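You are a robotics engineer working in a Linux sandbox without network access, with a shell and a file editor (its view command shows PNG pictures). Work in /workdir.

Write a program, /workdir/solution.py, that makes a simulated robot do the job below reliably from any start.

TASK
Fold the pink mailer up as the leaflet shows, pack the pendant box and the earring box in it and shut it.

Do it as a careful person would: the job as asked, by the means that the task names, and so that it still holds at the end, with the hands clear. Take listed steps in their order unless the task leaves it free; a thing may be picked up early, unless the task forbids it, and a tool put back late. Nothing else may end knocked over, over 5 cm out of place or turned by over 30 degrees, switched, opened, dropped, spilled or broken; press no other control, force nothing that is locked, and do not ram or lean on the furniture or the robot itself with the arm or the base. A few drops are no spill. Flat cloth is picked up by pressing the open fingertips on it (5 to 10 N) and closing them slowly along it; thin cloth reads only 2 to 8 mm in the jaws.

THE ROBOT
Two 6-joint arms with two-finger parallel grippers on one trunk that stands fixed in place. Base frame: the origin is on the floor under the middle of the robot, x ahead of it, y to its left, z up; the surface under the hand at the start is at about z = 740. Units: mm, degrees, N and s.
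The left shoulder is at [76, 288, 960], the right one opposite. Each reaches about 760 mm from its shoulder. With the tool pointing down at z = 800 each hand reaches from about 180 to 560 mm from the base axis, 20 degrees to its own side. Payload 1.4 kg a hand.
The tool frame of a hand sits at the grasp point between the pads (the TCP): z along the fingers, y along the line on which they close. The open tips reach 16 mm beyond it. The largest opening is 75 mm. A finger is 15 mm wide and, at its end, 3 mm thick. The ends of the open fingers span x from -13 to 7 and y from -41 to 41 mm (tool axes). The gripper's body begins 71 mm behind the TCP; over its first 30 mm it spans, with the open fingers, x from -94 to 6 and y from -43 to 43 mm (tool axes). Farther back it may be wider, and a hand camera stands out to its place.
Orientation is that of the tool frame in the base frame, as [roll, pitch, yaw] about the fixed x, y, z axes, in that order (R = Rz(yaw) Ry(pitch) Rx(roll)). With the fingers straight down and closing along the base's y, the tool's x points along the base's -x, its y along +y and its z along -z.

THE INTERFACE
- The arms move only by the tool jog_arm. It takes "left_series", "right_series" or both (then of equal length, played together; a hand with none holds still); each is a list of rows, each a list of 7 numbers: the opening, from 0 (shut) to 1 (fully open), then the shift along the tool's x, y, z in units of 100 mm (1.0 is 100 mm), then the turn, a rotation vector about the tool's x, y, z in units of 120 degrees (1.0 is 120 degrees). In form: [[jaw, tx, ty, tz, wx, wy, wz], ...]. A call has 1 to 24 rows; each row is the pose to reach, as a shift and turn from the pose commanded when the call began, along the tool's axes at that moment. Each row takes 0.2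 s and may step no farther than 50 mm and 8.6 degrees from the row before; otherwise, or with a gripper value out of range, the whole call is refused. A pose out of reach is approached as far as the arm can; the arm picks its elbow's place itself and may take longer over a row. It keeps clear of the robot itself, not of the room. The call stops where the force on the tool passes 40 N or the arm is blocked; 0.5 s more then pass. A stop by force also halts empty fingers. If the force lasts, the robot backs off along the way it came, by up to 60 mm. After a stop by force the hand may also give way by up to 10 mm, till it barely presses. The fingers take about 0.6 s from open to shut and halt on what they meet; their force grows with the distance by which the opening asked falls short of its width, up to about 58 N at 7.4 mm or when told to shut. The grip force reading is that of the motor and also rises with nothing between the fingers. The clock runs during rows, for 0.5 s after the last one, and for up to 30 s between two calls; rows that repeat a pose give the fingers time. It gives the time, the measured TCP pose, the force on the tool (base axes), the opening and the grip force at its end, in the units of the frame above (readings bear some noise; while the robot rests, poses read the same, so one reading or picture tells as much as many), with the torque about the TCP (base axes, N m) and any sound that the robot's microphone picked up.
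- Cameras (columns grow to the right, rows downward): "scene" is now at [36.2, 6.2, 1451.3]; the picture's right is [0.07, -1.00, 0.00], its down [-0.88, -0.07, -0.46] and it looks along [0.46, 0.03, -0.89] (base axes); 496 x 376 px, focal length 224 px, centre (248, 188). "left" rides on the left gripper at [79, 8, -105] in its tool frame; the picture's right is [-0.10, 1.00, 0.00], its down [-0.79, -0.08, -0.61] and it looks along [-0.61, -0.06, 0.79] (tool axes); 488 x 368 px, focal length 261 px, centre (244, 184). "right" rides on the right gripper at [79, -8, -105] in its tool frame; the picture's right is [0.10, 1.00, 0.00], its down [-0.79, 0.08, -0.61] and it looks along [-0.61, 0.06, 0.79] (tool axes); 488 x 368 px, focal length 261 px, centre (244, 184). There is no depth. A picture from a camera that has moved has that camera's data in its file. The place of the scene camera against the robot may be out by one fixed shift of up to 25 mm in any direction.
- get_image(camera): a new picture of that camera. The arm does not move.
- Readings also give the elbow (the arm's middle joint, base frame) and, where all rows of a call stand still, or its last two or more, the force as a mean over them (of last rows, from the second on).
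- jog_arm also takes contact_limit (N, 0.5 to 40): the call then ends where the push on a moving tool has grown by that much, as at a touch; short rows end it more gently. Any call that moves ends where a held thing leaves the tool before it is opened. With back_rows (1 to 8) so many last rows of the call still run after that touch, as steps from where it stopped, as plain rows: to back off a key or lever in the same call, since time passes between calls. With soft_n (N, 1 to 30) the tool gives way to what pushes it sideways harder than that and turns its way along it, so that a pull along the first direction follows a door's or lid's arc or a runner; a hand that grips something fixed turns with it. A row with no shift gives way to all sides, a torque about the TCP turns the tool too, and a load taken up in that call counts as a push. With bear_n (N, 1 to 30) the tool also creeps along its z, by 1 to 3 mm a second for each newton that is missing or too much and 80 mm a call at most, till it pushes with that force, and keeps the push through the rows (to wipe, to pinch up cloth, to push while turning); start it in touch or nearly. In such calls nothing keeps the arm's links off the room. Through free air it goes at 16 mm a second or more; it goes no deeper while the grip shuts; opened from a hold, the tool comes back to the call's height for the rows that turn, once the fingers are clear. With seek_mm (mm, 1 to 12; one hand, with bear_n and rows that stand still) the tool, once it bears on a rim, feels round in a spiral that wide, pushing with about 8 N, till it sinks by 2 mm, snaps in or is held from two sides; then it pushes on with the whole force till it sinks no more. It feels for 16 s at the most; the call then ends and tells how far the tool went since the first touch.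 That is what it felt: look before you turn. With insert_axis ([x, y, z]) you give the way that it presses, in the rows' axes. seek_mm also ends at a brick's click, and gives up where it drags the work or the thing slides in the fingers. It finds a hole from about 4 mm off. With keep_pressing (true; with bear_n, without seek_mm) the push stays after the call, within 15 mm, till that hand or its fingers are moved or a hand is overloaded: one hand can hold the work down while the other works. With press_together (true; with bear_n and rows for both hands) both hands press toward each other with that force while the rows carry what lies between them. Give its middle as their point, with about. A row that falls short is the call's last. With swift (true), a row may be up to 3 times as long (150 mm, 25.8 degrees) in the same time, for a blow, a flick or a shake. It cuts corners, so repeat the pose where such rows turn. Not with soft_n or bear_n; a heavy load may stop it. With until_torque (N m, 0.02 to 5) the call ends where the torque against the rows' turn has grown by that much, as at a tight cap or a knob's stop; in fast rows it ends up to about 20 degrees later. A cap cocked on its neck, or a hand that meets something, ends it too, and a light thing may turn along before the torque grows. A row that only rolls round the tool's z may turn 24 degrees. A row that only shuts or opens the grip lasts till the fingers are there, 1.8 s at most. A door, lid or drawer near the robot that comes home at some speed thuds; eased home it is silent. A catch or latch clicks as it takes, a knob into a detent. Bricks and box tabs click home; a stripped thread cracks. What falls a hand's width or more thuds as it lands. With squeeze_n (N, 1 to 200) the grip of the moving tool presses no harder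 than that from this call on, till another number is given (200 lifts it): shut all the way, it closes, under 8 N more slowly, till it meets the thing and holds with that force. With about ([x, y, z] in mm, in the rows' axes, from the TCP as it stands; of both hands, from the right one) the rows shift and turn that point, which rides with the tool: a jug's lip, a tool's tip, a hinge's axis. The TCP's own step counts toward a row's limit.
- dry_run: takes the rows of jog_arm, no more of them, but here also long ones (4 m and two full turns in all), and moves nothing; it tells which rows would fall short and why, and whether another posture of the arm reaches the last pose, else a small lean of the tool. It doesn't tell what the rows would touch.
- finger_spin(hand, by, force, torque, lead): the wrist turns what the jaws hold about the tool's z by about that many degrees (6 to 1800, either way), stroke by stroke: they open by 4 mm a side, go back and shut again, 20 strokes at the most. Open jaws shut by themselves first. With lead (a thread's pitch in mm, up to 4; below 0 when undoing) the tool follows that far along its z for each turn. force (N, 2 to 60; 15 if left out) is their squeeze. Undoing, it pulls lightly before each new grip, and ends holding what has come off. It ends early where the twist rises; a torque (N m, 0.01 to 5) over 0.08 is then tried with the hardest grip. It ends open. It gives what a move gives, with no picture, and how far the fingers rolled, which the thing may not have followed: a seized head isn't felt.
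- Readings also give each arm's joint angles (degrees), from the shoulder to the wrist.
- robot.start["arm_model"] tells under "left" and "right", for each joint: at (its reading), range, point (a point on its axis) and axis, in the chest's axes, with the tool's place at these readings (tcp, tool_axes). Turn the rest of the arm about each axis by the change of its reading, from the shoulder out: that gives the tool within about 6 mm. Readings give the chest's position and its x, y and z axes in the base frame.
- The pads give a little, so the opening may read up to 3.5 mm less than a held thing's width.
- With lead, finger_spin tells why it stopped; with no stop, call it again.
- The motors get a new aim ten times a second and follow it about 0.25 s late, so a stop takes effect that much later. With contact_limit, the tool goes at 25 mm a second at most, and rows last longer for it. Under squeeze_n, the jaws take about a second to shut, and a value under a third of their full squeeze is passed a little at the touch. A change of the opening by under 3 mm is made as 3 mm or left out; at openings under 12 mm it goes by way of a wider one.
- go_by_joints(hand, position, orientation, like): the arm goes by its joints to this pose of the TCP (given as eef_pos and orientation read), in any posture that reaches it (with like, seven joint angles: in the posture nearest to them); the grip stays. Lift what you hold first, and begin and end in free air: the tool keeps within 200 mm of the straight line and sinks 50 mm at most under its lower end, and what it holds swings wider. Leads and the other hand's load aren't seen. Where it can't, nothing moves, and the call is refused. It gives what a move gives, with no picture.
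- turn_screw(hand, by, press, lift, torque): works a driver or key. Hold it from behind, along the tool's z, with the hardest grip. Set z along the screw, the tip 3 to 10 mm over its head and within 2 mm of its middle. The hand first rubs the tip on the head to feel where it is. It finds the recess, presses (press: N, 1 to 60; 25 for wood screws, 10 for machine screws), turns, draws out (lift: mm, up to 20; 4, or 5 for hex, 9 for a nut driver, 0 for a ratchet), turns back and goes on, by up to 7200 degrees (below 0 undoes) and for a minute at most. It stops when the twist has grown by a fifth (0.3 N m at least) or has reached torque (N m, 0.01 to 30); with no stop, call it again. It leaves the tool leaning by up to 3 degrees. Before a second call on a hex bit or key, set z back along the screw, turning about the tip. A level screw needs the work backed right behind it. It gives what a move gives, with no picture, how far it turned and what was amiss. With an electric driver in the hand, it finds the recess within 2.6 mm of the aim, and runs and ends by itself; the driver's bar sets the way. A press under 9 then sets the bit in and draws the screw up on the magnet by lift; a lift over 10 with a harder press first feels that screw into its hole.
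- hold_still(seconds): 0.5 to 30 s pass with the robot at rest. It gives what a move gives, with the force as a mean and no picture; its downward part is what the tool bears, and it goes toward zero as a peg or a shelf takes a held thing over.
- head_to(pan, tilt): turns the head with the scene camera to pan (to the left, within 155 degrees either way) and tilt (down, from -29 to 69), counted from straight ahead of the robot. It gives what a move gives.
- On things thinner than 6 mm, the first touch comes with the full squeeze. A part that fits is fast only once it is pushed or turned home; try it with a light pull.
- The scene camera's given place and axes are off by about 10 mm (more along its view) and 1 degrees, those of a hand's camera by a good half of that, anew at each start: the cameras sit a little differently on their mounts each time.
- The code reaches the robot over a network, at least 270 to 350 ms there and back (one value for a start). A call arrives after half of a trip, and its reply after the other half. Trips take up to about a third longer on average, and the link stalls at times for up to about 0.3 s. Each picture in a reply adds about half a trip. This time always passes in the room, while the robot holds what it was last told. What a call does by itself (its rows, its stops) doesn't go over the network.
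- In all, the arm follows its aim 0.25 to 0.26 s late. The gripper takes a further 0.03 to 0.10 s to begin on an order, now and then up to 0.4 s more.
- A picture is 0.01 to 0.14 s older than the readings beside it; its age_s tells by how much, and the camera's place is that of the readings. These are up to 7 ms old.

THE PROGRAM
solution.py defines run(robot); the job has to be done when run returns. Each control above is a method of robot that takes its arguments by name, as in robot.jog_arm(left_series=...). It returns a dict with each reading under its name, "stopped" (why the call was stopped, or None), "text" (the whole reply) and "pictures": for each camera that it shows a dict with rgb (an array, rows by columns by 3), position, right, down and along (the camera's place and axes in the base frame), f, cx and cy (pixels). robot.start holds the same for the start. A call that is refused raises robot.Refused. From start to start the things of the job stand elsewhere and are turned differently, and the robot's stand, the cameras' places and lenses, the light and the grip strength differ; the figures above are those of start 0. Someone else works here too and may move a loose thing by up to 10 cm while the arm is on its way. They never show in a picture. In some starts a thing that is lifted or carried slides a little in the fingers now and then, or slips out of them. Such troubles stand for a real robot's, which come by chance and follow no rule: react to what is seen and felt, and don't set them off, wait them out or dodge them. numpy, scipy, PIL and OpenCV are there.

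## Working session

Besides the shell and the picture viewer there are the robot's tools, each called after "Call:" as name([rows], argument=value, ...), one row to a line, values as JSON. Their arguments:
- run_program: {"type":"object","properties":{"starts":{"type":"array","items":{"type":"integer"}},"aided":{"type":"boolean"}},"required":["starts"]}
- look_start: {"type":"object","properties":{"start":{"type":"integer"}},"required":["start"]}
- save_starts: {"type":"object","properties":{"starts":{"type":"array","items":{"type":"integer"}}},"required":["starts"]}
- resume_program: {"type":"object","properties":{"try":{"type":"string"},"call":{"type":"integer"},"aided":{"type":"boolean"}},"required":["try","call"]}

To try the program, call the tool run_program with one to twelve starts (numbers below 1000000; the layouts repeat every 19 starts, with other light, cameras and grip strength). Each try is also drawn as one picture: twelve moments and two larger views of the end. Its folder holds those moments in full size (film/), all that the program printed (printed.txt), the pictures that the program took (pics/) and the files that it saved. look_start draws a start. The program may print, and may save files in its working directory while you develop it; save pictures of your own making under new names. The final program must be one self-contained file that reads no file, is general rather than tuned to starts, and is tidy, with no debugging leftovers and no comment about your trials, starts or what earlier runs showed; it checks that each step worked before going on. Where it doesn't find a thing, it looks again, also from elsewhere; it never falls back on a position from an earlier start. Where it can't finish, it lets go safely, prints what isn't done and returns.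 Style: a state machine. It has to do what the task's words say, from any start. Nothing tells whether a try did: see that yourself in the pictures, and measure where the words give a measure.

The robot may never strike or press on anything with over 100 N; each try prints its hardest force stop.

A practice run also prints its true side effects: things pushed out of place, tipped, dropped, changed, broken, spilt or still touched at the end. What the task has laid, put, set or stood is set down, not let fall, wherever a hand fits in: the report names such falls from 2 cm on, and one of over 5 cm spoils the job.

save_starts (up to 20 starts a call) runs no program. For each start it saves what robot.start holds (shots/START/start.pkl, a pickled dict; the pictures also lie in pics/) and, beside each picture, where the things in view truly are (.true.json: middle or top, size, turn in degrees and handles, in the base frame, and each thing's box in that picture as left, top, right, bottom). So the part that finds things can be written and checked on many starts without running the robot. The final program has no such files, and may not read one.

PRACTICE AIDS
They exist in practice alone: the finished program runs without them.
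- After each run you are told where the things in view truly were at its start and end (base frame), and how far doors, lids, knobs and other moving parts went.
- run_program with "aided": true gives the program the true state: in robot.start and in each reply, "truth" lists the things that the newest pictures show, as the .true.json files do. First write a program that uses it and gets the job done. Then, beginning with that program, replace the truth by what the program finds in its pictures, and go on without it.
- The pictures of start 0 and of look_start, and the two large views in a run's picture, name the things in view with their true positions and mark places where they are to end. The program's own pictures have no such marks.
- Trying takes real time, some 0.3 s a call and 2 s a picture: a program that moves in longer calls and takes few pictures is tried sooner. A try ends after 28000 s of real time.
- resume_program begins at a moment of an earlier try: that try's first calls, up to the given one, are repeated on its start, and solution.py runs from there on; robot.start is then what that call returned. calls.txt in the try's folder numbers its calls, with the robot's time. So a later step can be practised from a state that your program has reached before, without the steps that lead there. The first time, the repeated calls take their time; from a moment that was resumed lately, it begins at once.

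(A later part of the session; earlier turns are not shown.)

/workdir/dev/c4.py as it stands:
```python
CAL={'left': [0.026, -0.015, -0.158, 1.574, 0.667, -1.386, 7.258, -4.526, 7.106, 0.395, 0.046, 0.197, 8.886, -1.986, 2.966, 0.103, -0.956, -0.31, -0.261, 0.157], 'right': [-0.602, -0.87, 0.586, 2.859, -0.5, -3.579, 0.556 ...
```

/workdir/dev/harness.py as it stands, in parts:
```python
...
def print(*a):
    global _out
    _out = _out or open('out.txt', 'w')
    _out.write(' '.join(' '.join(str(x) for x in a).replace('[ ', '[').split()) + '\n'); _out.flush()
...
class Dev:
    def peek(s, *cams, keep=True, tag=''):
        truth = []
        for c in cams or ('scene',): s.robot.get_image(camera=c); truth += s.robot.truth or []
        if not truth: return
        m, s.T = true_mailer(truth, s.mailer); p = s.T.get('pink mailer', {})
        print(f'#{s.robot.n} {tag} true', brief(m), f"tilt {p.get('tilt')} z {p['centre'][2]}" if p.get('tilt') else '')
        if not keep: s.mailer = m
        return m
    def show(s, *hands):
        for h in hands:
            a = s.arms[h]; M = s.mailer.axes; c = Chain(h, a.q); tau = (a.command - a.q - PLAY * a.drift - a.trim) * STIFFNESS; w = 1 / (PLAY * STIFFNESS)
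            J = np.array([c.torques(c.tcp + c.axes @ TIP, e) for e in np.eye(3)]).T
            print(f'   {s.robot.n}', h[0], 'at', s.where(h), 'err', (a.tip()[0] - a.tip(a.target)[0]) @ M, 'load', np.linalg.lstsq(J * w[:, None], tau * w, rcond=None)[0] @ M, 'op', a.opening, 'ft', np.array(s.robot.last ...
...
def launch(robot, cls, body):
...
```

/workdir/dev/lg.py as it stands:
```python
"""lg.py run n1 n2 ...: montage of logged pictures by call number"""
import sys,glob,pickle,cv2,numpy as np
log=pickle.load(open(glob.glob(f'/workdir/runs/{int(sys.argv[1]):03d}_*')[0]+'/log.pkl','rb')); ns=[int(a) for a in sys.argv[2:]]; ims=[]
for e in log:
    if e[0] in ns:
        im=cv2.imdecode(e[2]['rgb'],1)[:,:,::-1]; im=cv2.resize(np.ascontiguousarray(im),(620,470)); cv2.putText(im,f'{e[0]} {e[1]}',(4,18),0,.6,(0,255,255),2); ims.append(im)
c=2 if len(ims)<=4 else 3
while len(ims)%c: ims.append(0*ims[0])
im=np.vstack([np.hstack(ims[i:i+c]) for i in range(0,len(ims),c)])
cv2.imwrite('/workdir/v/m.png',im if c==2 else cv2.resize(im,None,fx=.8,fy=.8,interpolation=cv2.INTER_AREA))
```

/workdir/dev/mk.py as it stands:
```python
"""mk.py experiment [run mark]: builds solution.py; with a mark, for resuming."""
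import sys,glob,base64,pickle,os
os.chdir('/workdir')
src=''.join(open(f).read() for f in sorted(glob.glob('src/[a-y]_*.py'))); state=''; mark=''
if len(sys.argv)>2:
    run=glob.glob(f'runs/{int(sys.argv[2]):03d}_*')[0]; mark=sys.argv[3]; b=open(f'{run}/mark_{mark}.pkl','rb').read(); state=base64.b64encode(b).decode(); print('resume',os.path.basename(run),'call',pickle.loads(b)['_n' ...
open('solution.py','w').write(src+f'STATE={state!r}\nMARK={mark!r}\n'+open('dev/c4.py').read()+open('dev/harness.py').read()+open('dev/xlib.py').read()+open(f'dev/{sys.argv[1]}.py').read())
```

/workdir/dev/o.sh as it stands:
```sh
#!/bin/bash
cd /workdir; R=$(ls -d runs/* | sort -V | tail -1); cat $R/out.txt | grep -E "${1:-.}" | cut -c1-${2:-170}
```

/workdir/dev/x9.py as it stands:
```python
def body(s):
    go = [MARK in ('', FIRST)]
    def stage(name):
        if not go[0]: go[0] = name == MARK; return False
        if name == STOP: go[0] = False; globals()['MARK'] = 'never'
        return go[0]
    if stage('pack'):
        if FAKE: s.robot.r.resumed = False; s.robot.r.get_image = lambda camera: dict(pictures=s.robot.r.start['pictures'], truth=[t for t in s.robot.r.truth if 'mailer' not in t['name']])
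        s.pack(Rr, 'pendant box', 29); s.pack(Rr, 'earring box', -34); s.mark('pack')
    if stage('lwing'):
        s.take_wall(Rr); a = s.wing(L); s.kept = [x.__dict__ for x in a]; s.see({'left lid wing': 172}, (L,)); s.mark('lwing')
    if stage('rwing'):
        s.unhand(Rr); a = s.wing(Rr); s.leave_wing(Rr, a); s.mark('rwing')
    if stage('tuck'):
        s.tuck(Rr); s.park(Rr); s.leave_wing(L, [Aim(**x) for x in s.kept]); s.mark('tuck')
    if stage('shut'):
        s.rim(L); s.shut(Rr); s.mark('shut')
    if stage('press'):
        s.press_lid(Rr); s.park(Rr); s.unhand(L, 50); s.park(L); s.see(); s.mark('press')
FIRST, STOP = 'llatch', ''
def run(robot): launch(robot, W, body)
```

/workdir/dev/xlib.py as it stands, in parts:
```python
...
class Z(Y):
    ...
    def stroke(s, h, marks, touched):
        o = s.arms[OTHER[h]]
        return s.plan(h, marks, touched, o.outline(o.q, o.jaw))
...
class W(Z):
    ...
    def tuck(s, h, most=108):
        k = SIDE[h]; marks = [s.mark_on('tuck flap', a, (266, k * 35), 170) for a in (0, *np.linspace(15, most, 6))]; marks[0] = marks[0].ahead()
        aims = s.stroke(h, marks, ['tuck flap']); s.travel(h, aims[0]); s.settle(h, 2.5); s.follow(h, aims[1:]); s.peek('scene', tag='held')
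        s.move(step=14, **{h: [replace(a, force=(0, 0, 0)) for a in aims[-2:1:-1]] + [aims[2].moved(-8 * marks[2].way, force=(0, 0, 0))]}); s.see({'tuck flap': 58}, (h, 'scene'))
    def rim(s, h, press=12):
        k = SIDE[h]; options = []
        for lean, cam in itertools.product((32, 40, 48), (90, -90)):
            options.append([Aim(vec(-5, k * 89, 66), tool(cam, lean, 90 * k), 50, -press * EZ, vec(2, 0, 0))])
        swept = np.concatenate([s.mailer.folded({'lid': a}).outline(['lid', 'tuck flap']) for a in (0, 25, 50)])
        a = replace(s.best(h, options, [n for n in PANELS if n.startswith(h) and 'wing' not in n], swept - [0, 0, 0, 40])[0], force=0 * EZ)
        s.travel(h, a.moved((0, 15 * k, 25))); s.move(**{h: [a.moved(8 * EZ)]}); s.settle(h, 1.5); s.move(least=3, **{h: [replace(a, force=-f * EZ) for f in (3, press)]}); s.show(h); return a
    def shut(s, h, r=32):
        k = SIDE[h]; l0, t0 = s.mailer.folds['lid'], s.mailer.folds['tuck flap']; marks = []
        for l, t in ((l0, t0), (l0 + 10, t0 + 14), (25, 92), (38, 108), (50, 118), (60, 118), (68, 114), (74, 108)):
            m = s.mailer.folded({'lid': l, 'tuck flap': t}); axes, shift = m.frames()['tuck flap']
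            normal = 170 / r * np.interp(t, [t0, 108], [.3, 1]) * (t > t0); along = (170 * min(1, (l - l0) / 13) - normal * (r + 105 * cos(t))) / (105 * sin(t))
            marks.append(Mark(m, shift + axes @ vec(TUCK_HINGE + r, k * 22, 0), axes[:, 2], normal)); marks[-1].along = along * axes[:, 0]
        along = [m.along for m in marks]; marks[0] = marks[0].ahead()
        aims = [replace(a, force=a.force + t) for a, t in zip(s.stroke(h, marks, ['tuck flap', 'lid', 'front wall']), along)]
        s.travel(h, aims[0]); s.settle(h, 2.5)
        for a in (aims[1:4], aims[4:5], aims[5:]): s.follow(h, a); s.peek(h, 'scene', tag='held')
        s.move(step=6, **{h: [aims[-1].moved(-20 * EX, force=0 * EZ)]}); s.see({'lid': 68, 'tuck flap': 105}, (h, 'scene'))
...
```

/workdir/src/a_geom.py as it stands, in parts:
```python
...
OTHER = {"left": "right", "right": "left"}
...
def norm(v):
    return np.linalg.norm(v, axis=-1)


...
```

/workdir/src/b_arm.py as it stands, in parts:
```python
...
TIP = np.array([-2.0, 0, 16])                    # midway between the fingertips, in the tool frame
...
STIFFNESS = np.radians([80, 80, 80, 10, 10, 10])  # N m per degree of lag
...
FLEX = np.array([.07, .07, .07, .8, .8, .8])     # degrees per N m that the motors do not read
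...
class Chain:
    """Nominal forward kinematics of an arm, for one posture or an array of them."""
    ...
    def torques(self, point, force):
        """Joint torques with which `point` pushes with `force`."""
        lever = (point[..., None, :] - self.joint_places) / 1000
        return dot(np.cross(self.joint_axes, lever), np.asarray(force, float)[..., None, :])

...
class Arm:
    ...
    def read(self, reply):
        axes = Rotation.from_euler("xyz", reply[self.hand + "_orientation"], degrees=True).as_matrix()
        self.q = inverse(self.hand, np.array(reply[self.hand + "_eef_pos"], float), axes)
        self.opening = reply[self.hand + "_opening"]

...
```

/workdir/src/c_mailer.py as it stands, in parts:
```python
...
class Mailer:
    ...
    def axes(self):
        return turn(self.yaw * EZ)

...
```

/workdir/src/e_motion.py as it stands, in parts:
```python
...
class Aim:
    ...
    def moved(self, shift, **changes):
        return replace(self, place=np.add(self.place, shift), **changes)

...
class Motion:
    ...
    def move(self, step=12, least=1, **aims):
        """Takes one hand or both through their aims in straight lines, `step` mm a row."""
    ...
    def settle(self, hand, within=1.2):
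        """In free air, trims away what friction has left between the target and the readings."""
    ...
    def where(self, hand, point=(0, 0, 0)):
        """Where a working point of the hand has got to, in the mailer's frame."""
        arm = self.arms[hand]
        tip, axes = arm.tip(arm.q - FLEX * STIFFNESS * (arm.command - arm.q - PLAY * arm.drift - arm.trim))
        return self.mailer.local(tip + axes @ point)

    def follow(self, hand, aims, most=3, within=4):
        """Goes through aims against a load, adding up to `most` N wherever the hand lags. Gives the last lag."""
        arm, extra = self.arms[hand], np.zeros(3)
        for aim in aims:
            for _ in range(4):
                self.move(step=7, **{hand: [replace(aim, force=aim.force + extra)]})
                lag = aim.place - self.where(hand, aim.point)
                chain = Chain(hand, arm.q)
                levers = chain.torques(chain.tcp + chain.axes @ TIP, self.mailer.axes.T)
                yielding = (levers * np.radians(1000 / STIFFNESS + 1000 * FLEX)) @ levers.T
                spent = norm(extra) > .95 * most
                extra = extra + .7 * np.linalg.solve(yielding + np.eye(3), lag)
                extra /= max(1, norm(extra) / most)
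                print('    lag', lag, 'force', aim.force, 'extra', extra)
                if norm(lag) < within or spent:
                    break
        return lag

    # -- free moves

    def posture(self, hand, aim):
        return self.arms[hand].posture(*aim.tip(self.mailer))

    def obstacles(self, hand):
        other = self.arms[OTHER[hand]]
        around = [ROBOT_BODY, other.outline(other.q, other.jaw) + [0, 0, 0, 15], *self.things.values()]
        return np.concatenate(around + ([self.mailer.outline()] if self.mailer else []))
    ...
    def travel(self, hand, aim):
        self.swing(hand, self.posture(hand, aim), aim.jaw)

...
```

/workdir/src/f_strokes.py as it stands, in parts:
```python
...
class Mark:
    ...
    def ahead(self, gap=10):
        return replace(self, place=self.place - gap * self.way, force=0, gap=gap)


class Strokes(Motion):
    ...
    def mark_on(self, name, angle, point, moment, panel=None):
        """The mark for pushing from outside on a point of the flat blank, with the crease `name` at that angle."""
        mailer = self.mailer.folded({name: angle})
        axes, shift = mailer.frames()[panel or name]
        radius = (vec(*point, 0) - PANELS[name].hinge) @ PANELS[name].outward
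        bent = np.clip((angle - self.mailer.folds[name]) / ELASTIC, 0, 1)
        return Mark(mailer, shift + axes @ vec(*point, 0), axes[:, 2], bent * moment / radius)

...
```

```bash
cd /workdir && dev/o.sh "." 400 | sed -E 's/ (lfe|lbe|low|lwt|liw|rfe|rbe|row|rwt|riw)=[0-9]+//g' | grep -v "^plan"
```

```text
lag [4.8 2.9 7.4] force [-3.8 0. -1. ] extra [0.4 0.3 0.5]
lag [5. 2.6 8.2] force [-3.8 0. -1. ] extra [0.8 0.5 1.1]
lag [5.1 1.5 4.4] force [-3.8 0. -1. ] extra [1.3 0.7 1.4]
lag [5.1 -1.5 0.2] force [-3.8 0. -1. ] extra [1.7 0.6 1.4]
lag [-6.4 -1.1 -2.7] force [-3.3 0. -2.1] extra [1.1 0.3 1.3]
lag [-5.4 -1.2 -2.5] force [-3.3 0. -2.1] extra [0.6 0. 1.2]
lag [-4.1 -0.7 -1.9] force [-3.3 0. -2.1] extra [0.2 -0.2 1.2]
lag [-3.8 -0.5 -2.1] force [-3.3 0. -2.1] extra [-0.1 -0.3 1. ]
lag [-12.8 -0.5 -8.6] force [-2.4 0. -3.1] extra [-1.1 -0.4 0.5]
lag [-10.4 -0.5 -6.6] force [-2.4 0. -3.1] extra [-2. -0.4 0.1]
lag [-7.7 -0.9 -6.1] force [-2.4 0. -3.1] extra [-2.6 -0.5 -0.3]
lag [-4.1 -0.1 -5.7] force [-2.4 0. -3.1] extra [-2.8 -0.4 -0.8]
lag [-11. -0.6 -10.1] force [-1.3 0. -3.7] extra [-2.8 -0.2 -1.2]
lag [-24.1 0.9 -6.7] force [-0.1 0. -3.9] extra [-2.9 -0.3 -0.7]
lag [-29.4 3.6 -6.3] force [1.2 0. -3.7] extra [-3. -0.2 -0.4]
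#406 held true 369.6 121.1 1.2 fw=90 bw=91 L=3 tf=12 lw=172 rw=97
#409 true 373.2 117.0 4.2 fw=90 bw=91 tf=8 lw=172 rw=97 tilt 1 z 742.0
#415 true 381.1 111.8 5.8 fw=90 bw=90 tf=8 lw=104 rw=97
== mark tuck call 415 t=882
418 l at [-7. 91. 63.7] err [-3.1 3.1 -6.2] load [-0.1 -0. -11.8] op 49.6 ft [-0. 3. 13.]
lag [1.7 7.8 10.9] force [0.1 0. -4.2] extra [-0.2 0.3 1.1]
lag [2.6 8.1 9.5] force [0.1 0. -4.2] extra [-0.2 0.7 2. ]
lag [1.1 5.9 6.1] force [0.1 0. -4.2] extra [-0.3 1.1 2.5]
lag [0.5 5.3 5.4] force [0.1 0. -4.2] extra [-0.4 1.2 2.7]
lag [-22.6 -7.7 -10.8] force [1.9 0. -4.3] extra [-1.8 0.7 2.3]
lag [-12. -9.4 -5.7] force [3.5 0. -4.4] extra [-2.3 -0. 1.9]
#431 held true 381.2 111.2 5.5 fw=90 bw=91 L=53 tf=8 lw=103 rw=97
lag [-29.5 -1.1 -9.2] force [4.6 0. -3.8] extra [-2.7 -0.1 0.4]
lag [-22.6 -1.1 -7.6] force [4.6 0. -3.8] extra [-3. -0. 0.3]
lag [-20.2 -0.6 -5.9] force [4.6 0. -3.8] extra [-3. -0. 0.3]
#436 held true 381.1 111.1 5.2 fw=90 bw=91 L=63 tf=8 lw=103 rw=97
lag [-31.4 0.3 -10.5] force [5.2 0. -3. ] extra [-2.9 0.1 0.3]
lag [-26.6 -1.3 -7.1] force [5.2 0. -3. ] extra [-3. -0. 0.5]
lag [-24.9 -1.2 -9.7] force [5.4 0. -2.1] extra [-3. 0. 0.3]
lag [-25.8 -3.4 -12.3] force [5.4 0. -1.5] extra [-3. 0.1 -0.1]
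#442 held true 380.9 111.0 5.2 fw=90 bw=91 L=86 tf=8 lw=103 rw=97
#445 true 380.9 111.0 5.2 fw=90 bw=91 L=88 tf=8 lw=103 rw=97
== mark shut call 445 t=929
449 r at [-29.2 -10.4 70.4] err [-1.9 0.4 2.6] load [ 1.2 0.2 -10.2] op 0.0 ft [-2. -2. 13.]
#451 held true 380.9 110.8 5.3 fw=90 bw=91 L=88 tf=4 lw=103 rw=97
#454 true 381.1 110.8 5.3 fw=90 bw=91 L=76 tf=5 lw=103 rw=97
#460 true 381.9 105.8 6.4 fw=90 bw=91 L=54 tf=5 lw=103 rw=97
== mark press call 460 t=960
```

```bash
cd /workdir && cat > dev/x10.py <<'E'
def body(s):
    h = Rr; k = -1
    marks = [s.mark_on('tuck flap', a, (272, k * 25), 0) for a in (0, 15, 30)]; marks[0] = marks[0].ahead()
    aims = s.stroke(h, marks, ['tuck flap']); s.travel(h, aims[0]); s.settle(h, 2)
    for f in (2, 4, 6, 8, 10):
        s.move(step=7, least=3, **{h: [replace(aims[2], force=f * marks[2].way)]}); s.show(h, L); s.peek('scene', tag='held')
    s.peek(L, Rr)
def run(robot): launch(robot, W, body)
E
python3 dev/mk.py x10 61 rwing && python3 dev/fake.py | tail -3
```

```text
resume 061_start4 call 389
fake end 6 calls 13 s
```

Call:
resume_program(try="061_start4", call=389, aided=true)

```text
start 4: the program ran to its end; ended at 861 s after 13 calls; force stops 0; side effects: mailer lid is still touched; mailer left dust is still touched; mailer flap is still touched; picture: runs/064_start4/film.png
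truly, at the start (base frame, mm): pink mailer middle [424.0, -25.0, 741.0], turned -105.0 degrees; pendant box middle [517.0, -282.0, 757.0], turned -56.0 degrees; pink mailer inside top [428.0, -26.0, 743.0], turned -105.0 degrees; earring box middle [430.0, -341.0, 757.0], turned -56.0 degrees; pink mailer left inner wall middle [472.0, 158.0, 741.0], turned to 0.0 degrees (shut 90.0, open 0.0); pink mailer left front ear middle [370.0, 101.0, 741.0], turned to -0.0 degrees (shut 90.0, open 0.0); pink mailer left wall top middle [463.0, 125.0, 741.0], turned to 0.0 degrees (shut 90.0, open 0.0); pink mailer left outer wall middle [454.0, 91.0, 741.0], turned to -0.0 degrees (shut 90.0, open 0.0); order board middle [476.0, -310.0, 744.0], turned -56.0 degrees; pink mailer right inner wall middle [376.0, -208.0, 741.0], turned to 0.0 degrees (shut 90.0, open 0.0); pink mailer right wall top middle [384.0, -175.0, 741.0], turned to 0.0 degrees (shut 90.0, open 0.0); pink mailer front wall middle [341.0, -3.0, 741.0], turned to 0.0 degrees (shut 90.0, open 0.0)
truly, at the end (base frame, mm): pink mailer middle [373.0, 120.0, 742.0], turned -87.0 degrees; pendant box middle [372.0, 150.0, 752.0], turned -86.0 degrees; pink mailer inside top [377.0, 121.0, 743.0], turned -87.0 degrees; earring box middle [378.0, 87.0, 752.0], turned -86.0 degrees; pink mailer left lid wing middle [418.0, 177.0, 857.0], turned to 172.0 degrees (shut 90.0, open 0.0); pink mailer tuck flap middle [402.0, 122.0, 927.0], turned to 47.3 degrees (shut 90.0, open 0.0); pink mailer lid middle [424.0, 124.0, 857.0], turned to 1.5 degrees (shut 90.0, open 0.0); pink mailer left wall top middle [367.0, 205.0, 805.0], turned to 87.7 degrees (shut 90.0, open 0.0); pink mailer left inner wall middle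 [368.0, 202.0, 774.0], turned to 91.6 degrees (shut 90.0, open 0.0); pink mailer back wall middle [426.0, 124.0, 773.0], turned to 90.3 degrees (shut 90.0, open 0.0); pink mailer right lid wing middle [406.0, 48.0, 856.0], turned to 97.0 degrees (shut 90.0, open 0.0); pink mailer left outer wall middle [367.0, 209.0, 773.0], turned to 89.6 degrees (shut 90.0, open 0.0); pink mailer front wall middle [318.0, 117.0, 773.0], turned to 89.6 degrees (shut 90.0, open 0.0); pink mailer right wall top middle [378.0, 35.0, 805.0], turned to 87.6 degrees (shut 90.0, open 0.0); pink mailer right outer wall middle [378.0, 32.0, 773.0], turned to 89.6 degrees (shut 90.0, open 0.0); mailer leaflet middle [831.0, -17.0, 873.0], turned -105.0 degrees
truly, parts that move: pink mailer left inner wall turns from 90 (shut) to 0 (open) degrees: 0 at the start, 0 to 91.6 on the way, 91.6 at the end; pink mailer left front ear turns from 90 (shut) to 0 (open) degrees: -0 at the start, -0 to 89.5 on the way, 89.5 at the end; pink mailer left wall top turns from 90 (shut) to 0 (open) degrees: 0 at the start, 0 to 87.7 on the way, 87.7 at the end; pink mailer left outer wall turns from 90 (shut) to 0 (open) degrees: -0 at the start, -0 to 89.6 on the way, 89.6 at the end; pink mailer right inner wall turns from 90 (shut) to 0 (open) degrees: 0 at the start, 0 to 0 on the way, 0 at the end; pink mailer right wall top turns from 90 (shut) to 0 (open) degrees: 0 at the start, 0 to 87.6 on the way, 87.6 at the end; pink mailer front wall turns from 90 (shut) to 0 (open) degrees: 0 at the start, 0 to 89.6 on the way, 89.6 at the end; pink mailer left lid wing turns from 90 (shut) to 0 (open) degrees: 172 at the start, 172 to 172 on the way, 172 at the end
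```

```bash
cd /workdir && dev/o.sh "." 400 | sed -E 's/ (lfe|lbe|low|lwt|liw|rfe|rbe|row|rwt|riw)=[0-9]+//g'; python3 dev/lg.py 64 400 401 402 403 404
```

```text
plan r cost 0.0 c195 l64 t260 | jm 40@0 table 216@2 body 134@0 card 45@0 arm 66@2 back [1 1 0]
391 r at [44.1 -26.1 216.1] err [3.6 -1.7 -2.5] load [-2.7 -0.2 -0.9] op 0.0 ft [6. 1. 1.]
391 l at [48. 42.5 112.6] err [-5.4 -0.8 -1.4] load [0.8 0.6 0.7] op 6.8 ft [-2. 0. -0.]
#392 held true 373.0 121.0 3.2 fw=90 bw=90 L=2 tf=13 lw=172 rw=97
393 r at [40.3 -25.8 215.2] err [-1.2 -1.4 -4.2] load [-4. -0.1 -1.7] op 0.0 ft [3. -1. 1.]
393 l at [47.4 42.4 112.2] err [-5.9 -0.8 -1.7] load [0.9 0.6 0.9] op 6.8 ft [-2. 1. -0.]
#394 held true 373.1 121.4 2.9 fw=90 bw=90 L=3 tf=15 lw=172 rw=97
395 r at [33.6 -24.5 213.1] err [-8.7 -0.3 -6.9] load [-5.1 -0.6 -2. ] op 0.0 ft [7. 1. 1.]
395 l at [45.7 42.5 112.3] err [-7.4 -0.8 -1.6] load [1.3 0.5 0.8] op 6.8 ft [-2. 1. 0.]
#396 held true 372.4 121.8 2.5 fw=90 bw=90 L=3 tf=22 lw=172 rw=97
397 r at [21.6 -24.1 207.6] err [-20.7 0.1 -12.5] load [-5.3 -0.6 -1.8] op 0.0 ft [4. -1. 2.]
397 l at [45.2 42.5 112.3] err [-7.8 -0.8 -1.6] load [1.3 0.5 0.9] op 7.1 ft [-3. 2. -0.]
#398 held true 372.3 121.8 2.3 fw=90 bw=90 L=3 tf=37 lw=172 rw=97
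399 r at [-16.8 -18.6 202. ] err [-56.4 5. -18. ] load [-1.8 -1.2 -2.1] op 0.0 ft [1. -1. 3.]
399 l at [46.2 42.2 112.3] err [-7. -1. -1.6] load [1. 0.8 1. ] op 6.8 ft [-1. -1. -0.]
#400 held true 372.6 120.6 3.6 fw=90 bw=90 L=2 tf=47 lw=172 rw=97
#402 true 372.6 120.5 3.6 fw=90 bw=90 tf=47 lw=172 rw=97
```

View /workdir/v/m.png

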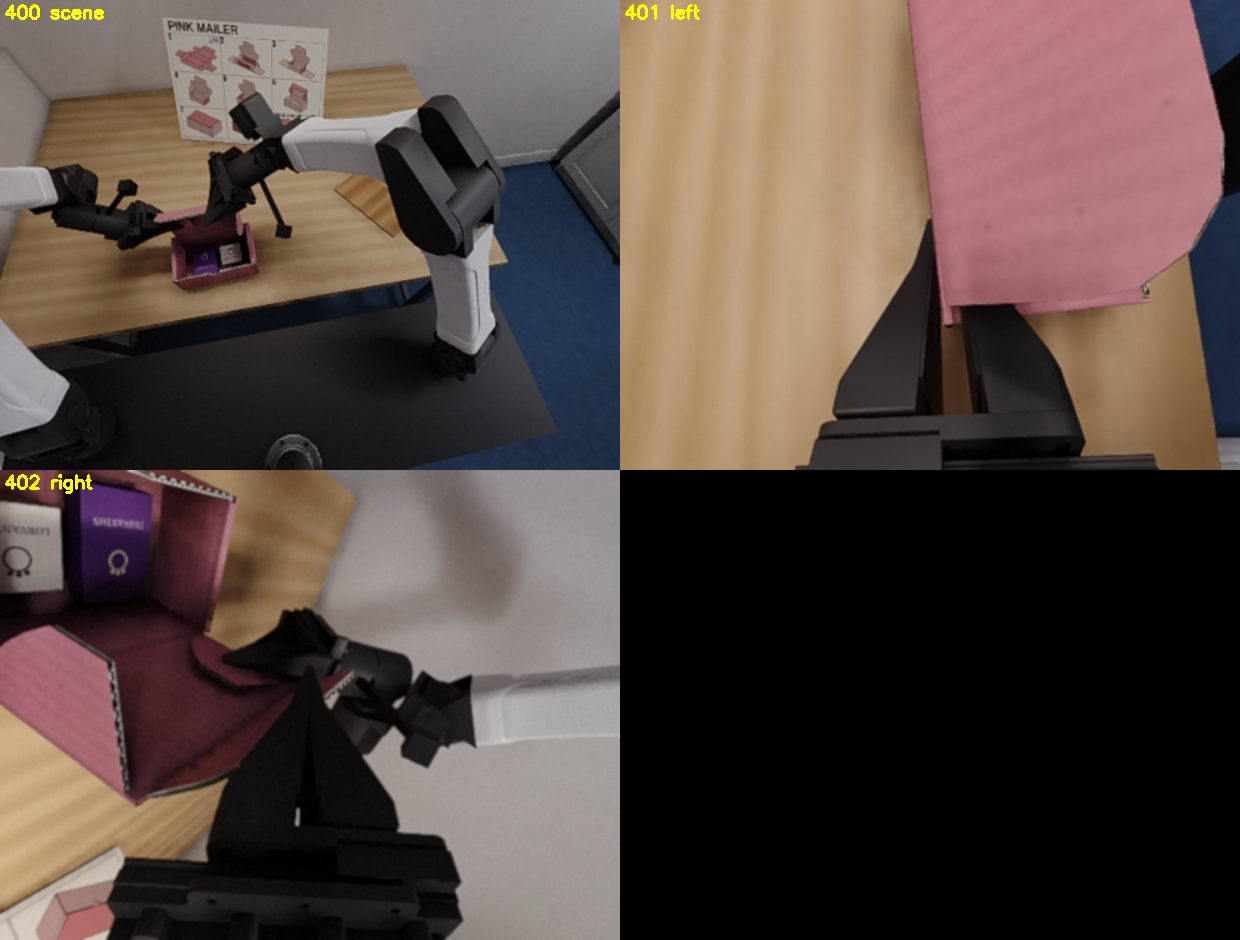

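```bash
cd /workdir && python3 - <<'E'
s=open('src/e_motion.py').read()
old=s[s.index("    def follow("):s.index("    # -- free moves")]
new='''    def follow(self, hand, aims, most=5, within=4):
        """Goes through aims against a load, adding up to `most` N wherever the hand lags. Gives the last lag.

        The aims shift with the other hand, which holds the mailer."""
        arm, extra, anchor = self.arms[hand], np.zeros(3), self.where(OTHER[hand])
        for aim in aims:
            for _ in range(5):
                shift = (self.where(OTHER[hand]) - anchor) * [1, 1, 0]
                self.move(step=7, **{hand: [aim.moved(shift, force=aim.force + extra)]})
                lag = aim.place + shift - self.where(hand, aim.point)
                chain = Chain(hand, arm.q)
                levers = chain.torques(chain.tcp + chain.axes @ TIP, self.mailer.axes.T)
                yielding = (levers * np.radians(1000 / STIFFNESS + 1000 * FLEX)) @ levers.T
                spent = norm(extra) > .95 * most
                extra = extra + .9 * np.linalg.solve(yielding + np.eye(3) / 2, lag)
                extra /= max(1, norm(extra) / most)
                print('    lag', lag, 'force', aim.force, 'extra', extra, 'shift', shift)
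                if norm(lag) < within or spent:
                    break
        return lag

'''
s=s.replace(old,new)
open('src/e_motion.py','w').write(s)
s=open('dev/xlib.py').read()
s=s.replace("(266, k * 35), 170) for a in (0, *np.linspace(15, most, 6))]","(266, k * 10), 250) for a in (0, *np.linspace(22, most, 6))]")
s=s.replace("normal = 170 / r","normal = 230 / r").replace("def shut(s, h, r=32)","def shut(s, h, r=35)").replace("k * 22, 0), axes[:, 2], normal)","-k * 45, 0), axes[:, 2], normal)")
s=s.replace("def rim(s, h, press=12)","def rim(s, h, press=20)")
open('dev/xlib.py','w').write(s)
E
sed -i 's/s.tuck(Rr);/s.tuck(Rr, 125);/' dev/x9.py
python3 dev/mk.py x9 61 rwing && python3 dev/fake.py | tail -3; grep "^plan" /tmp/out.txt
```

```text
resume 061_start4 call 389
fake end 56 calls 105 s
plan r cost 1.9 c195 l55 t260 c225 l55 t260 | jm 45@0 table 145@6 body 126@0 card 2@6 arm 60@5 back [3 0 0 0 0 0 0]
plan l cost 3.9 c270 l48 t90 | jm 40@0 table 54@0 body 78@0 card 37@0 arm 500@0 [-5. 89. 66.]
plan r cost 19.1 c315 l46 t240 c330 l36 t260 c330 l24 t260 | jm 27@1 table 107@7 body 28@7 card -22@4 arm 42@5 back [0 0 0 0 0 6 9 9]
plan r cost 0.1 c180 l12 t200 | jm 26@0 table 124@2 body 54@2 card 45@2 arm 68@2 back [0 0 0]
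```

Call:
resume_program(try="061_start4", call=389, aided=true)

```text
start 4: the program ran to its end; ended at 977 s after 75 calls; force stops 0; side effects: none; picture: runs/065_start4/film.png
truly, at the start (base frame, mm): pink mailer middle [424.0, -25.0, 741.0], turned -105.0 degrees; pendant box middle [517.0, -282.0, 757.0], turned -56.0 degrees; pink mailer inside top [428.0, -26.0, 743.0], turned -105.0 degrees; earring box middle [430.0, -341.0, 757.0], turned -56.0 degrees; pink mailer left inner wall middle [472.0, 158.0, 741.0], turned to 0.0 degrees (shut 90.0, open 0.0); pink mailer left front ear middle [370.0, 101.0, 741.0], turned to -0.0 degrees (shut 90.0, open 0.0); pink mailer left wall top middle [463.0, 125.0, 741.0], turned to 0.0 degrees (shut 90.0, open 0.0); pink mailer left outer wall middle [454.0, 91.0, 741.0], turned to -0.0 degrees (shut 90.0, open 0.0); order board middle [476.0, -310.0, 744.0], turned -56.0 degrees; pink mailer right inner wall middle [376.0, -208.0, 741.0], turned to 0.0 degrees (shut 90.0, open 0.0); pink mailer right wall top middle [384.0, -175.0, 741.0], turned to 0.0 degrees (shut 90.0, open 0.0); pink mailer front wall middle [341.0, -3.0, 741.0], turned to 0.0 degrees (shut 90.0, open 0.0)
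truly, at the end (base frame, mm): pink mailer middle [399.0, 110.0, 741.0], turned -77.0 degrees; pendant box middle [394.0, 140.0, 752.0], turned -77.0 degrees; earring box middle [410.0, 79.0, 752.0], turned -78.0 degrees; pink mailer left wall top middle [380.0, 193.0, 805.0], turned to 87.8 degrees (shut 90.0, open 0.0); pink mailer left lid wing middle [382.0, 179.0, 822.0], turned to 103.2 degrees (shut 90.0, open 0.0); pink mailer left outer wall middle [380.0, 196.0, 773.0], turned to 89.6 degrees (shut 90.0, open 0.0); order board middle [475.0, -310.0, 744.0], turned -56.0 degrees; pink mailer tuck flap middle [347.0, 98.0, 864.0], turned to 58.4 degrees (shut 90.0, open 0.0); pink mailer lid middle [412.0, 113.0, 839.0], turned to 48.5 degrees (shut 90.0, open 0.0); pink mailer front wall middle [347.0, 98.0, 773.0], turned to 90.7 degrees (shut 90.0, open 0.0); pink mailer back wall middle [451.0, 122.0, 773.0], turned to 91.0 degrees (shut 90.0, open 0.0); pink mailer right wall top middle [418.0, 27.0, 805.0], turned to 87.6 degrees (shut 90.0, open 0.0)
truly, parts that move: pink mailer left inner wall turns from 90 (shut) to 0 (open) degrees: 0 at the start, 0 to 91.6 on the way, 91.6 at the end; pink mailer left front ear turns from 90 (shut) to 0 (open) degrees: -0 at the start, -0 to 89.5 on the way, 89.5 at the end; pink mailer left wall top turns from 90 (shut) to 0 (open) degrees: 0 at the start, 0 to 87.8 on the way, 87.8 at the end; pink mailer left outer wall turns from 90 (shut) to 0 (open) degrees: -0 at the start, -0 to 90.4 on the way, 89.6 at the end; pink mailer right inner wall turns from 90 (shut) to 0 (open) degrees: 0 at the start, 0 to 91.7 on the way, 91.7 at the end; pink mailer right wall top turns from 90 (shut) to 0 (open) degrees: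 0 at the start, 0 to 87.6 on the way, 87.6 at the end; pink mailer front wall turns from 90 (shut) to 0 (open) degrees: 0 at the start, 0 to 91.2 on the way, 90.7 at the end; pink mailer left lid wing turns from 90 (shut) to 0 (open) degrees: 172 at the start, 103.2 to 172 on the way, 103.2 at the end
```

```bash
cd /workdir && dev/o.sh "." 400 | sed -E 's/ (lfe|lbe|low|lwt|liw|rfe|rbe|row|rwt|riw)=[0-9]+//g' | grep -v "^plan"
```

```text
lag [7.4 1.1 5.3] force [-5.3 0. -2.1] extra [0.9 0.3 0.4] shift [0. 0. 0.]
lag [1.2 -0.5 5.2] force [-5.3 0. -2.1] extra [0.8 -0.2 1.1] shift [-7.4 -2.9 -0. ]
lag [0.5 -0.3 5.1] force [-5.3 0. -2.1] extra [0.6 -0.8 1.8] shift [-8.3 -3.3 -0. ]
lag [1.1 -0.3 2.6] force [-5.3 0. -2.1] extra [0.7 -1. 2.1] shift [-8.7 -3.4 -0. ]
lag [-10.5 0.6 -2.8] force [-4.2 0. -3.9] extra [-0.6 -1.4 2.1] shift [-8.8 -3.5 -0. ]
lag [-4.3 2.3 -0.5] force [-4.2 0. -3.9] extra [-1. -0.9 2. ] shift [-9. -3.6 -0. ]
lag [5.4 -0.2 -3.3] force [-4.2 0. -3.9] extra [-0.2 -0.3 1.3] shift [-9.2 -3.5 -0. ]
lag [7.2 0.2 -2.6] force [-4.2 0. -3.9] extra [0.9 0.6 0.7] shift [-9.2 -3.5 -0. ]
lag [6.7 -0.6 -2. ] force [-4.2 0. -3.9] extra [1.8 1. 0.2] shift [-9.3 -3.5 -0. ]
lag [-15.7 0.9 -0.9] force [-2.6 0. -5.1] extra [-0.3 0.1 0.8] shift [-9.3 -3.5 -0. ]
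lag [-15.1 1. -0.9] force [-2.6 0. -5.1] extra [-2.3 -0.7 1.4] shift [-9.3 -3.5 -0. ]
lag [6.7 1.2 1.3] force [-2.6 0. -5.1] extra [-1.4 -0. 1.1] shift [-9.3 -3.5 -0. ]
lag [27.8 -0.3 7.3] force [-2.6 0. -5.1] extra [1.8 0.4 1.4] shift [-9.4 -3.5 -0. ]
lag [25. 3.1 11.3] force [-2.6 0. -5.1] extra [4.5 1.4 1.8] shift [-6.9 -3.9 -0. ]
lag [11.2 2.1 6. ] force [-0.6 0. -5.7] extra [4.5 1.6 1.5] shift [-0.5 -2.3 -0. ]
lag [6.2 9.7 25.6] force [1.4 0. -5.5] extra [3.5 1.2 3.4] shift [10.6 2.3 -0. ]
lag [-0.4 14.3 26.9] force [3.3 0. -4.7] extra [1.8 1.1 4.5] shift [20.3 4.5 0. ]
#408 held true 410.5 122.6 13.1 fw=90 bw=90 L=-2 tf=139 lw=172 rw=96 tilt 3 z 745.0
#411 true 390.3 122.4 9.6 fw=90 bw=90 L=-2 tf=58 lw=172 rw=96 tilt 2 z 743.0
#417 true 397.8 115.6 12.4 fw=90 bw=90 tf=58 lw=104 rw=96
== mark tuck call 417 t=890
422 l at [-3.5 89.6 66.1] err [-0.9 3.7 -8. ] load [-0.6 1.1 -20. ] op 49.6 ft [1. 1. 20.]
lag [8.6 7.3 20. ] force [0.4 0. -3.4] extra [0.3 0.2 1.4] shift [0. 0. 0.]
lag [4.5 7.9 15.2] force [0.4 0. -3.4] extra [0.5 0.8 2.3] shift [0. -0. -0.]
lag [1.4 2.9 5.7] force [0.4 0. -3.4] extra [0.6 1. 2.7] shift [0. -0. -0.]
lag [-0.5 -0.3 1.2] force [0.4 0. -3.4] extra [0.2 0.6 3. ] shift [0. -0. -0.]
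lag [-9.6 2.1 -6.2] force [2.2 0. -4.6] extra [-1.2 0.4 3.1] shift [0. -0. -0.]
lag [-2.3 4.7 1.3] force [2.2 0. -4.6] extra [-1.2 1.2 2.9] shift [0. -0. -0.]
lag [2.1 3.3 4.3] force [2.2 0. -4.6] extra [-0.7 1.8 2.9] shift [0. 0.1 -0. ]
lag [1. 1.3 1.6] force [2.2 0. -4.6] extra [-0.4 2.1 2.8] shift [0. 0.1 -0. ]
lag [-17.6 0.3 -7.1] force [4.6 0. -4.9] extra [-3.3 0.6 3.7] shift [0. 0.1 -0. ]
lag [-6.2 0.6 1.3] force [4.6 0. -4.9] extra [-3.5 -0.2 3.5] shift [0. 0.1 -0. ]
#436 held true 397.9 115.4 12.4 fw=90 bw=91 tf=74 lw=103 rw=96
lag [-17.1 20.8 8.6] force [5.8 0. -4.1] extra [-3.2 0.9 1.9] shift [0. 0. 0.]
lag [-7.7 9.1 9.2] force [5.8 0. -4.1] extra [-4. 0.3 3. ] shift [0. -0. -0.]
lag [-6. 7.7 9.4] force [5.8 0. -4.1] extra [-3.8 -0.2 3.2] shift [0. 0.1 -0. ]
#441 held true 397.8 115.2 12.4 fw=90 bw=90 tf=74 lw=103 rw=96
lag [-27.6 22. 0.5] force [6.5 0. -3.1] extra [-4.6 0.8 1.9] shift [0. 0. 0.]
lag [-6.4 2.2 3.8] force [6.5 0. -3.1] extra [-4.3 -0.2 2.5] shift [-0.2 0.3 0. ]
lag [-15.7 1.6 -10.4] force [6.7 0. -2.1] extra [-4.7 -0.2 1.8] shift [-0.2 0.3 0. ]
lag [-15.2 3.2 -11.4] force [6.6 0. -1.3] extra [-4.9 0.4 0.9] shift [-0.2 0.3 0. ]
#447 held true 397.9 115.0 12.4 fw=90 bw=90 tf=74 lw=103 rw=96
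#450 true 397.8 115.0 12.3 fw=89 bw=90 tf=74 lw=103 rw=96
== mark shut call 450 t=937
453 r at [-25.4 -8.8 72.6] err [3.3 -3.3 3.3] load [-0.1 0.7 -9.6] op 0.0 ft [-3. -6. 9.]
#455 held true 397.8 114.7 12.2 fw=91 bw=91 L=86 tf=51 lw=103 rw=96
#458 true 398.0 114.8 12.5 fw=91 bw=91 L=49 tf=58 lw=103 rw=96
#464 true 399.4 110.1 13.0 fw=91 bw=91 L=48 tf=58 lw=103 rw=96
== mark press call 464 t=976
```

```bash
cd /workdir; ls; ls src dev; wc -l src/* dev/*.py; ls runs | tail -5
```

```text
__pycache__
dev
pics
runs
shots
solution.py
src
start0
v
dev:
bundle.py
c4.py
cal4.py
d1.py
dbg.py
design.py
e1.py
e2.py
e3.py
e4.py
e5.py
err.py
fake.py
fing.py
flatfit.py
harness.py
kin.py
last.sh
ld.py
lg.py
lib0.py
lib1.py
lib2.py
mk.py
mk.sh
mont.py
o.sh
rect.py
runs
shots
t1.py
tab.py
top.py
top2.py
top3.py
trk.py
v
x1.py
x10.py
x2.py
x3.py
x4.py
x5.py
x6.py
x7.py
x8.py
x9.py
xlib.py

src:
a_geom.py
b_arm.py
c_mailer.py
e_motion.py
f_strokes.py
    87 src/a_geom.py
   188 src/b_arm.py
   114 src/c_mailer.py
   224 src/e_motion.py
   245 src/f_strokes.py
    30 dev/bundle.py
     1 dev/c4.py
    18 dev/cal4.py
    16 dev/d1.py
    10 dev/dbg.py
    50 dev/design.py
    22 dev/e1.py
    28 dev/e2.py
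    29 dev/e3.py
    41 dev/e4.py
    48 dev/e5.py
    30 dev/err.py
    22 dev/fake.py
    14 dev/fing.py
    75 dev/flatfit.py
    89 dev/harness.py
    49 dev/kin.py
     9 dev/ld.py
    10 dev/lg.py
    35 dev/lib0.py
    61 dev/lib1.py
   159 dev/lib2.py
     7 dev/mk.py
    13 dev/mont.py
    21 dev/rect.py
    12 dev/t1.py
     7 dev/tab.py
    17 dev/top.py
    17 dev/top2.py
    12 dev/top3.py
    14 dev/trk.py
    42 dev/x1.py
     8 dev/x10.py
    64 dev/x2.py
   131 dev/x3.py
    16 dev/x4.py
    77 dev/x5.py
    90 dev/x6.py
    22 dev/x7.py
    25 dev/x8.py
    21 dev/x9.py
   302 dev/xlib.py
  2622 total
061_start4
062_start4
063_start4
064_start4
065_start4
```

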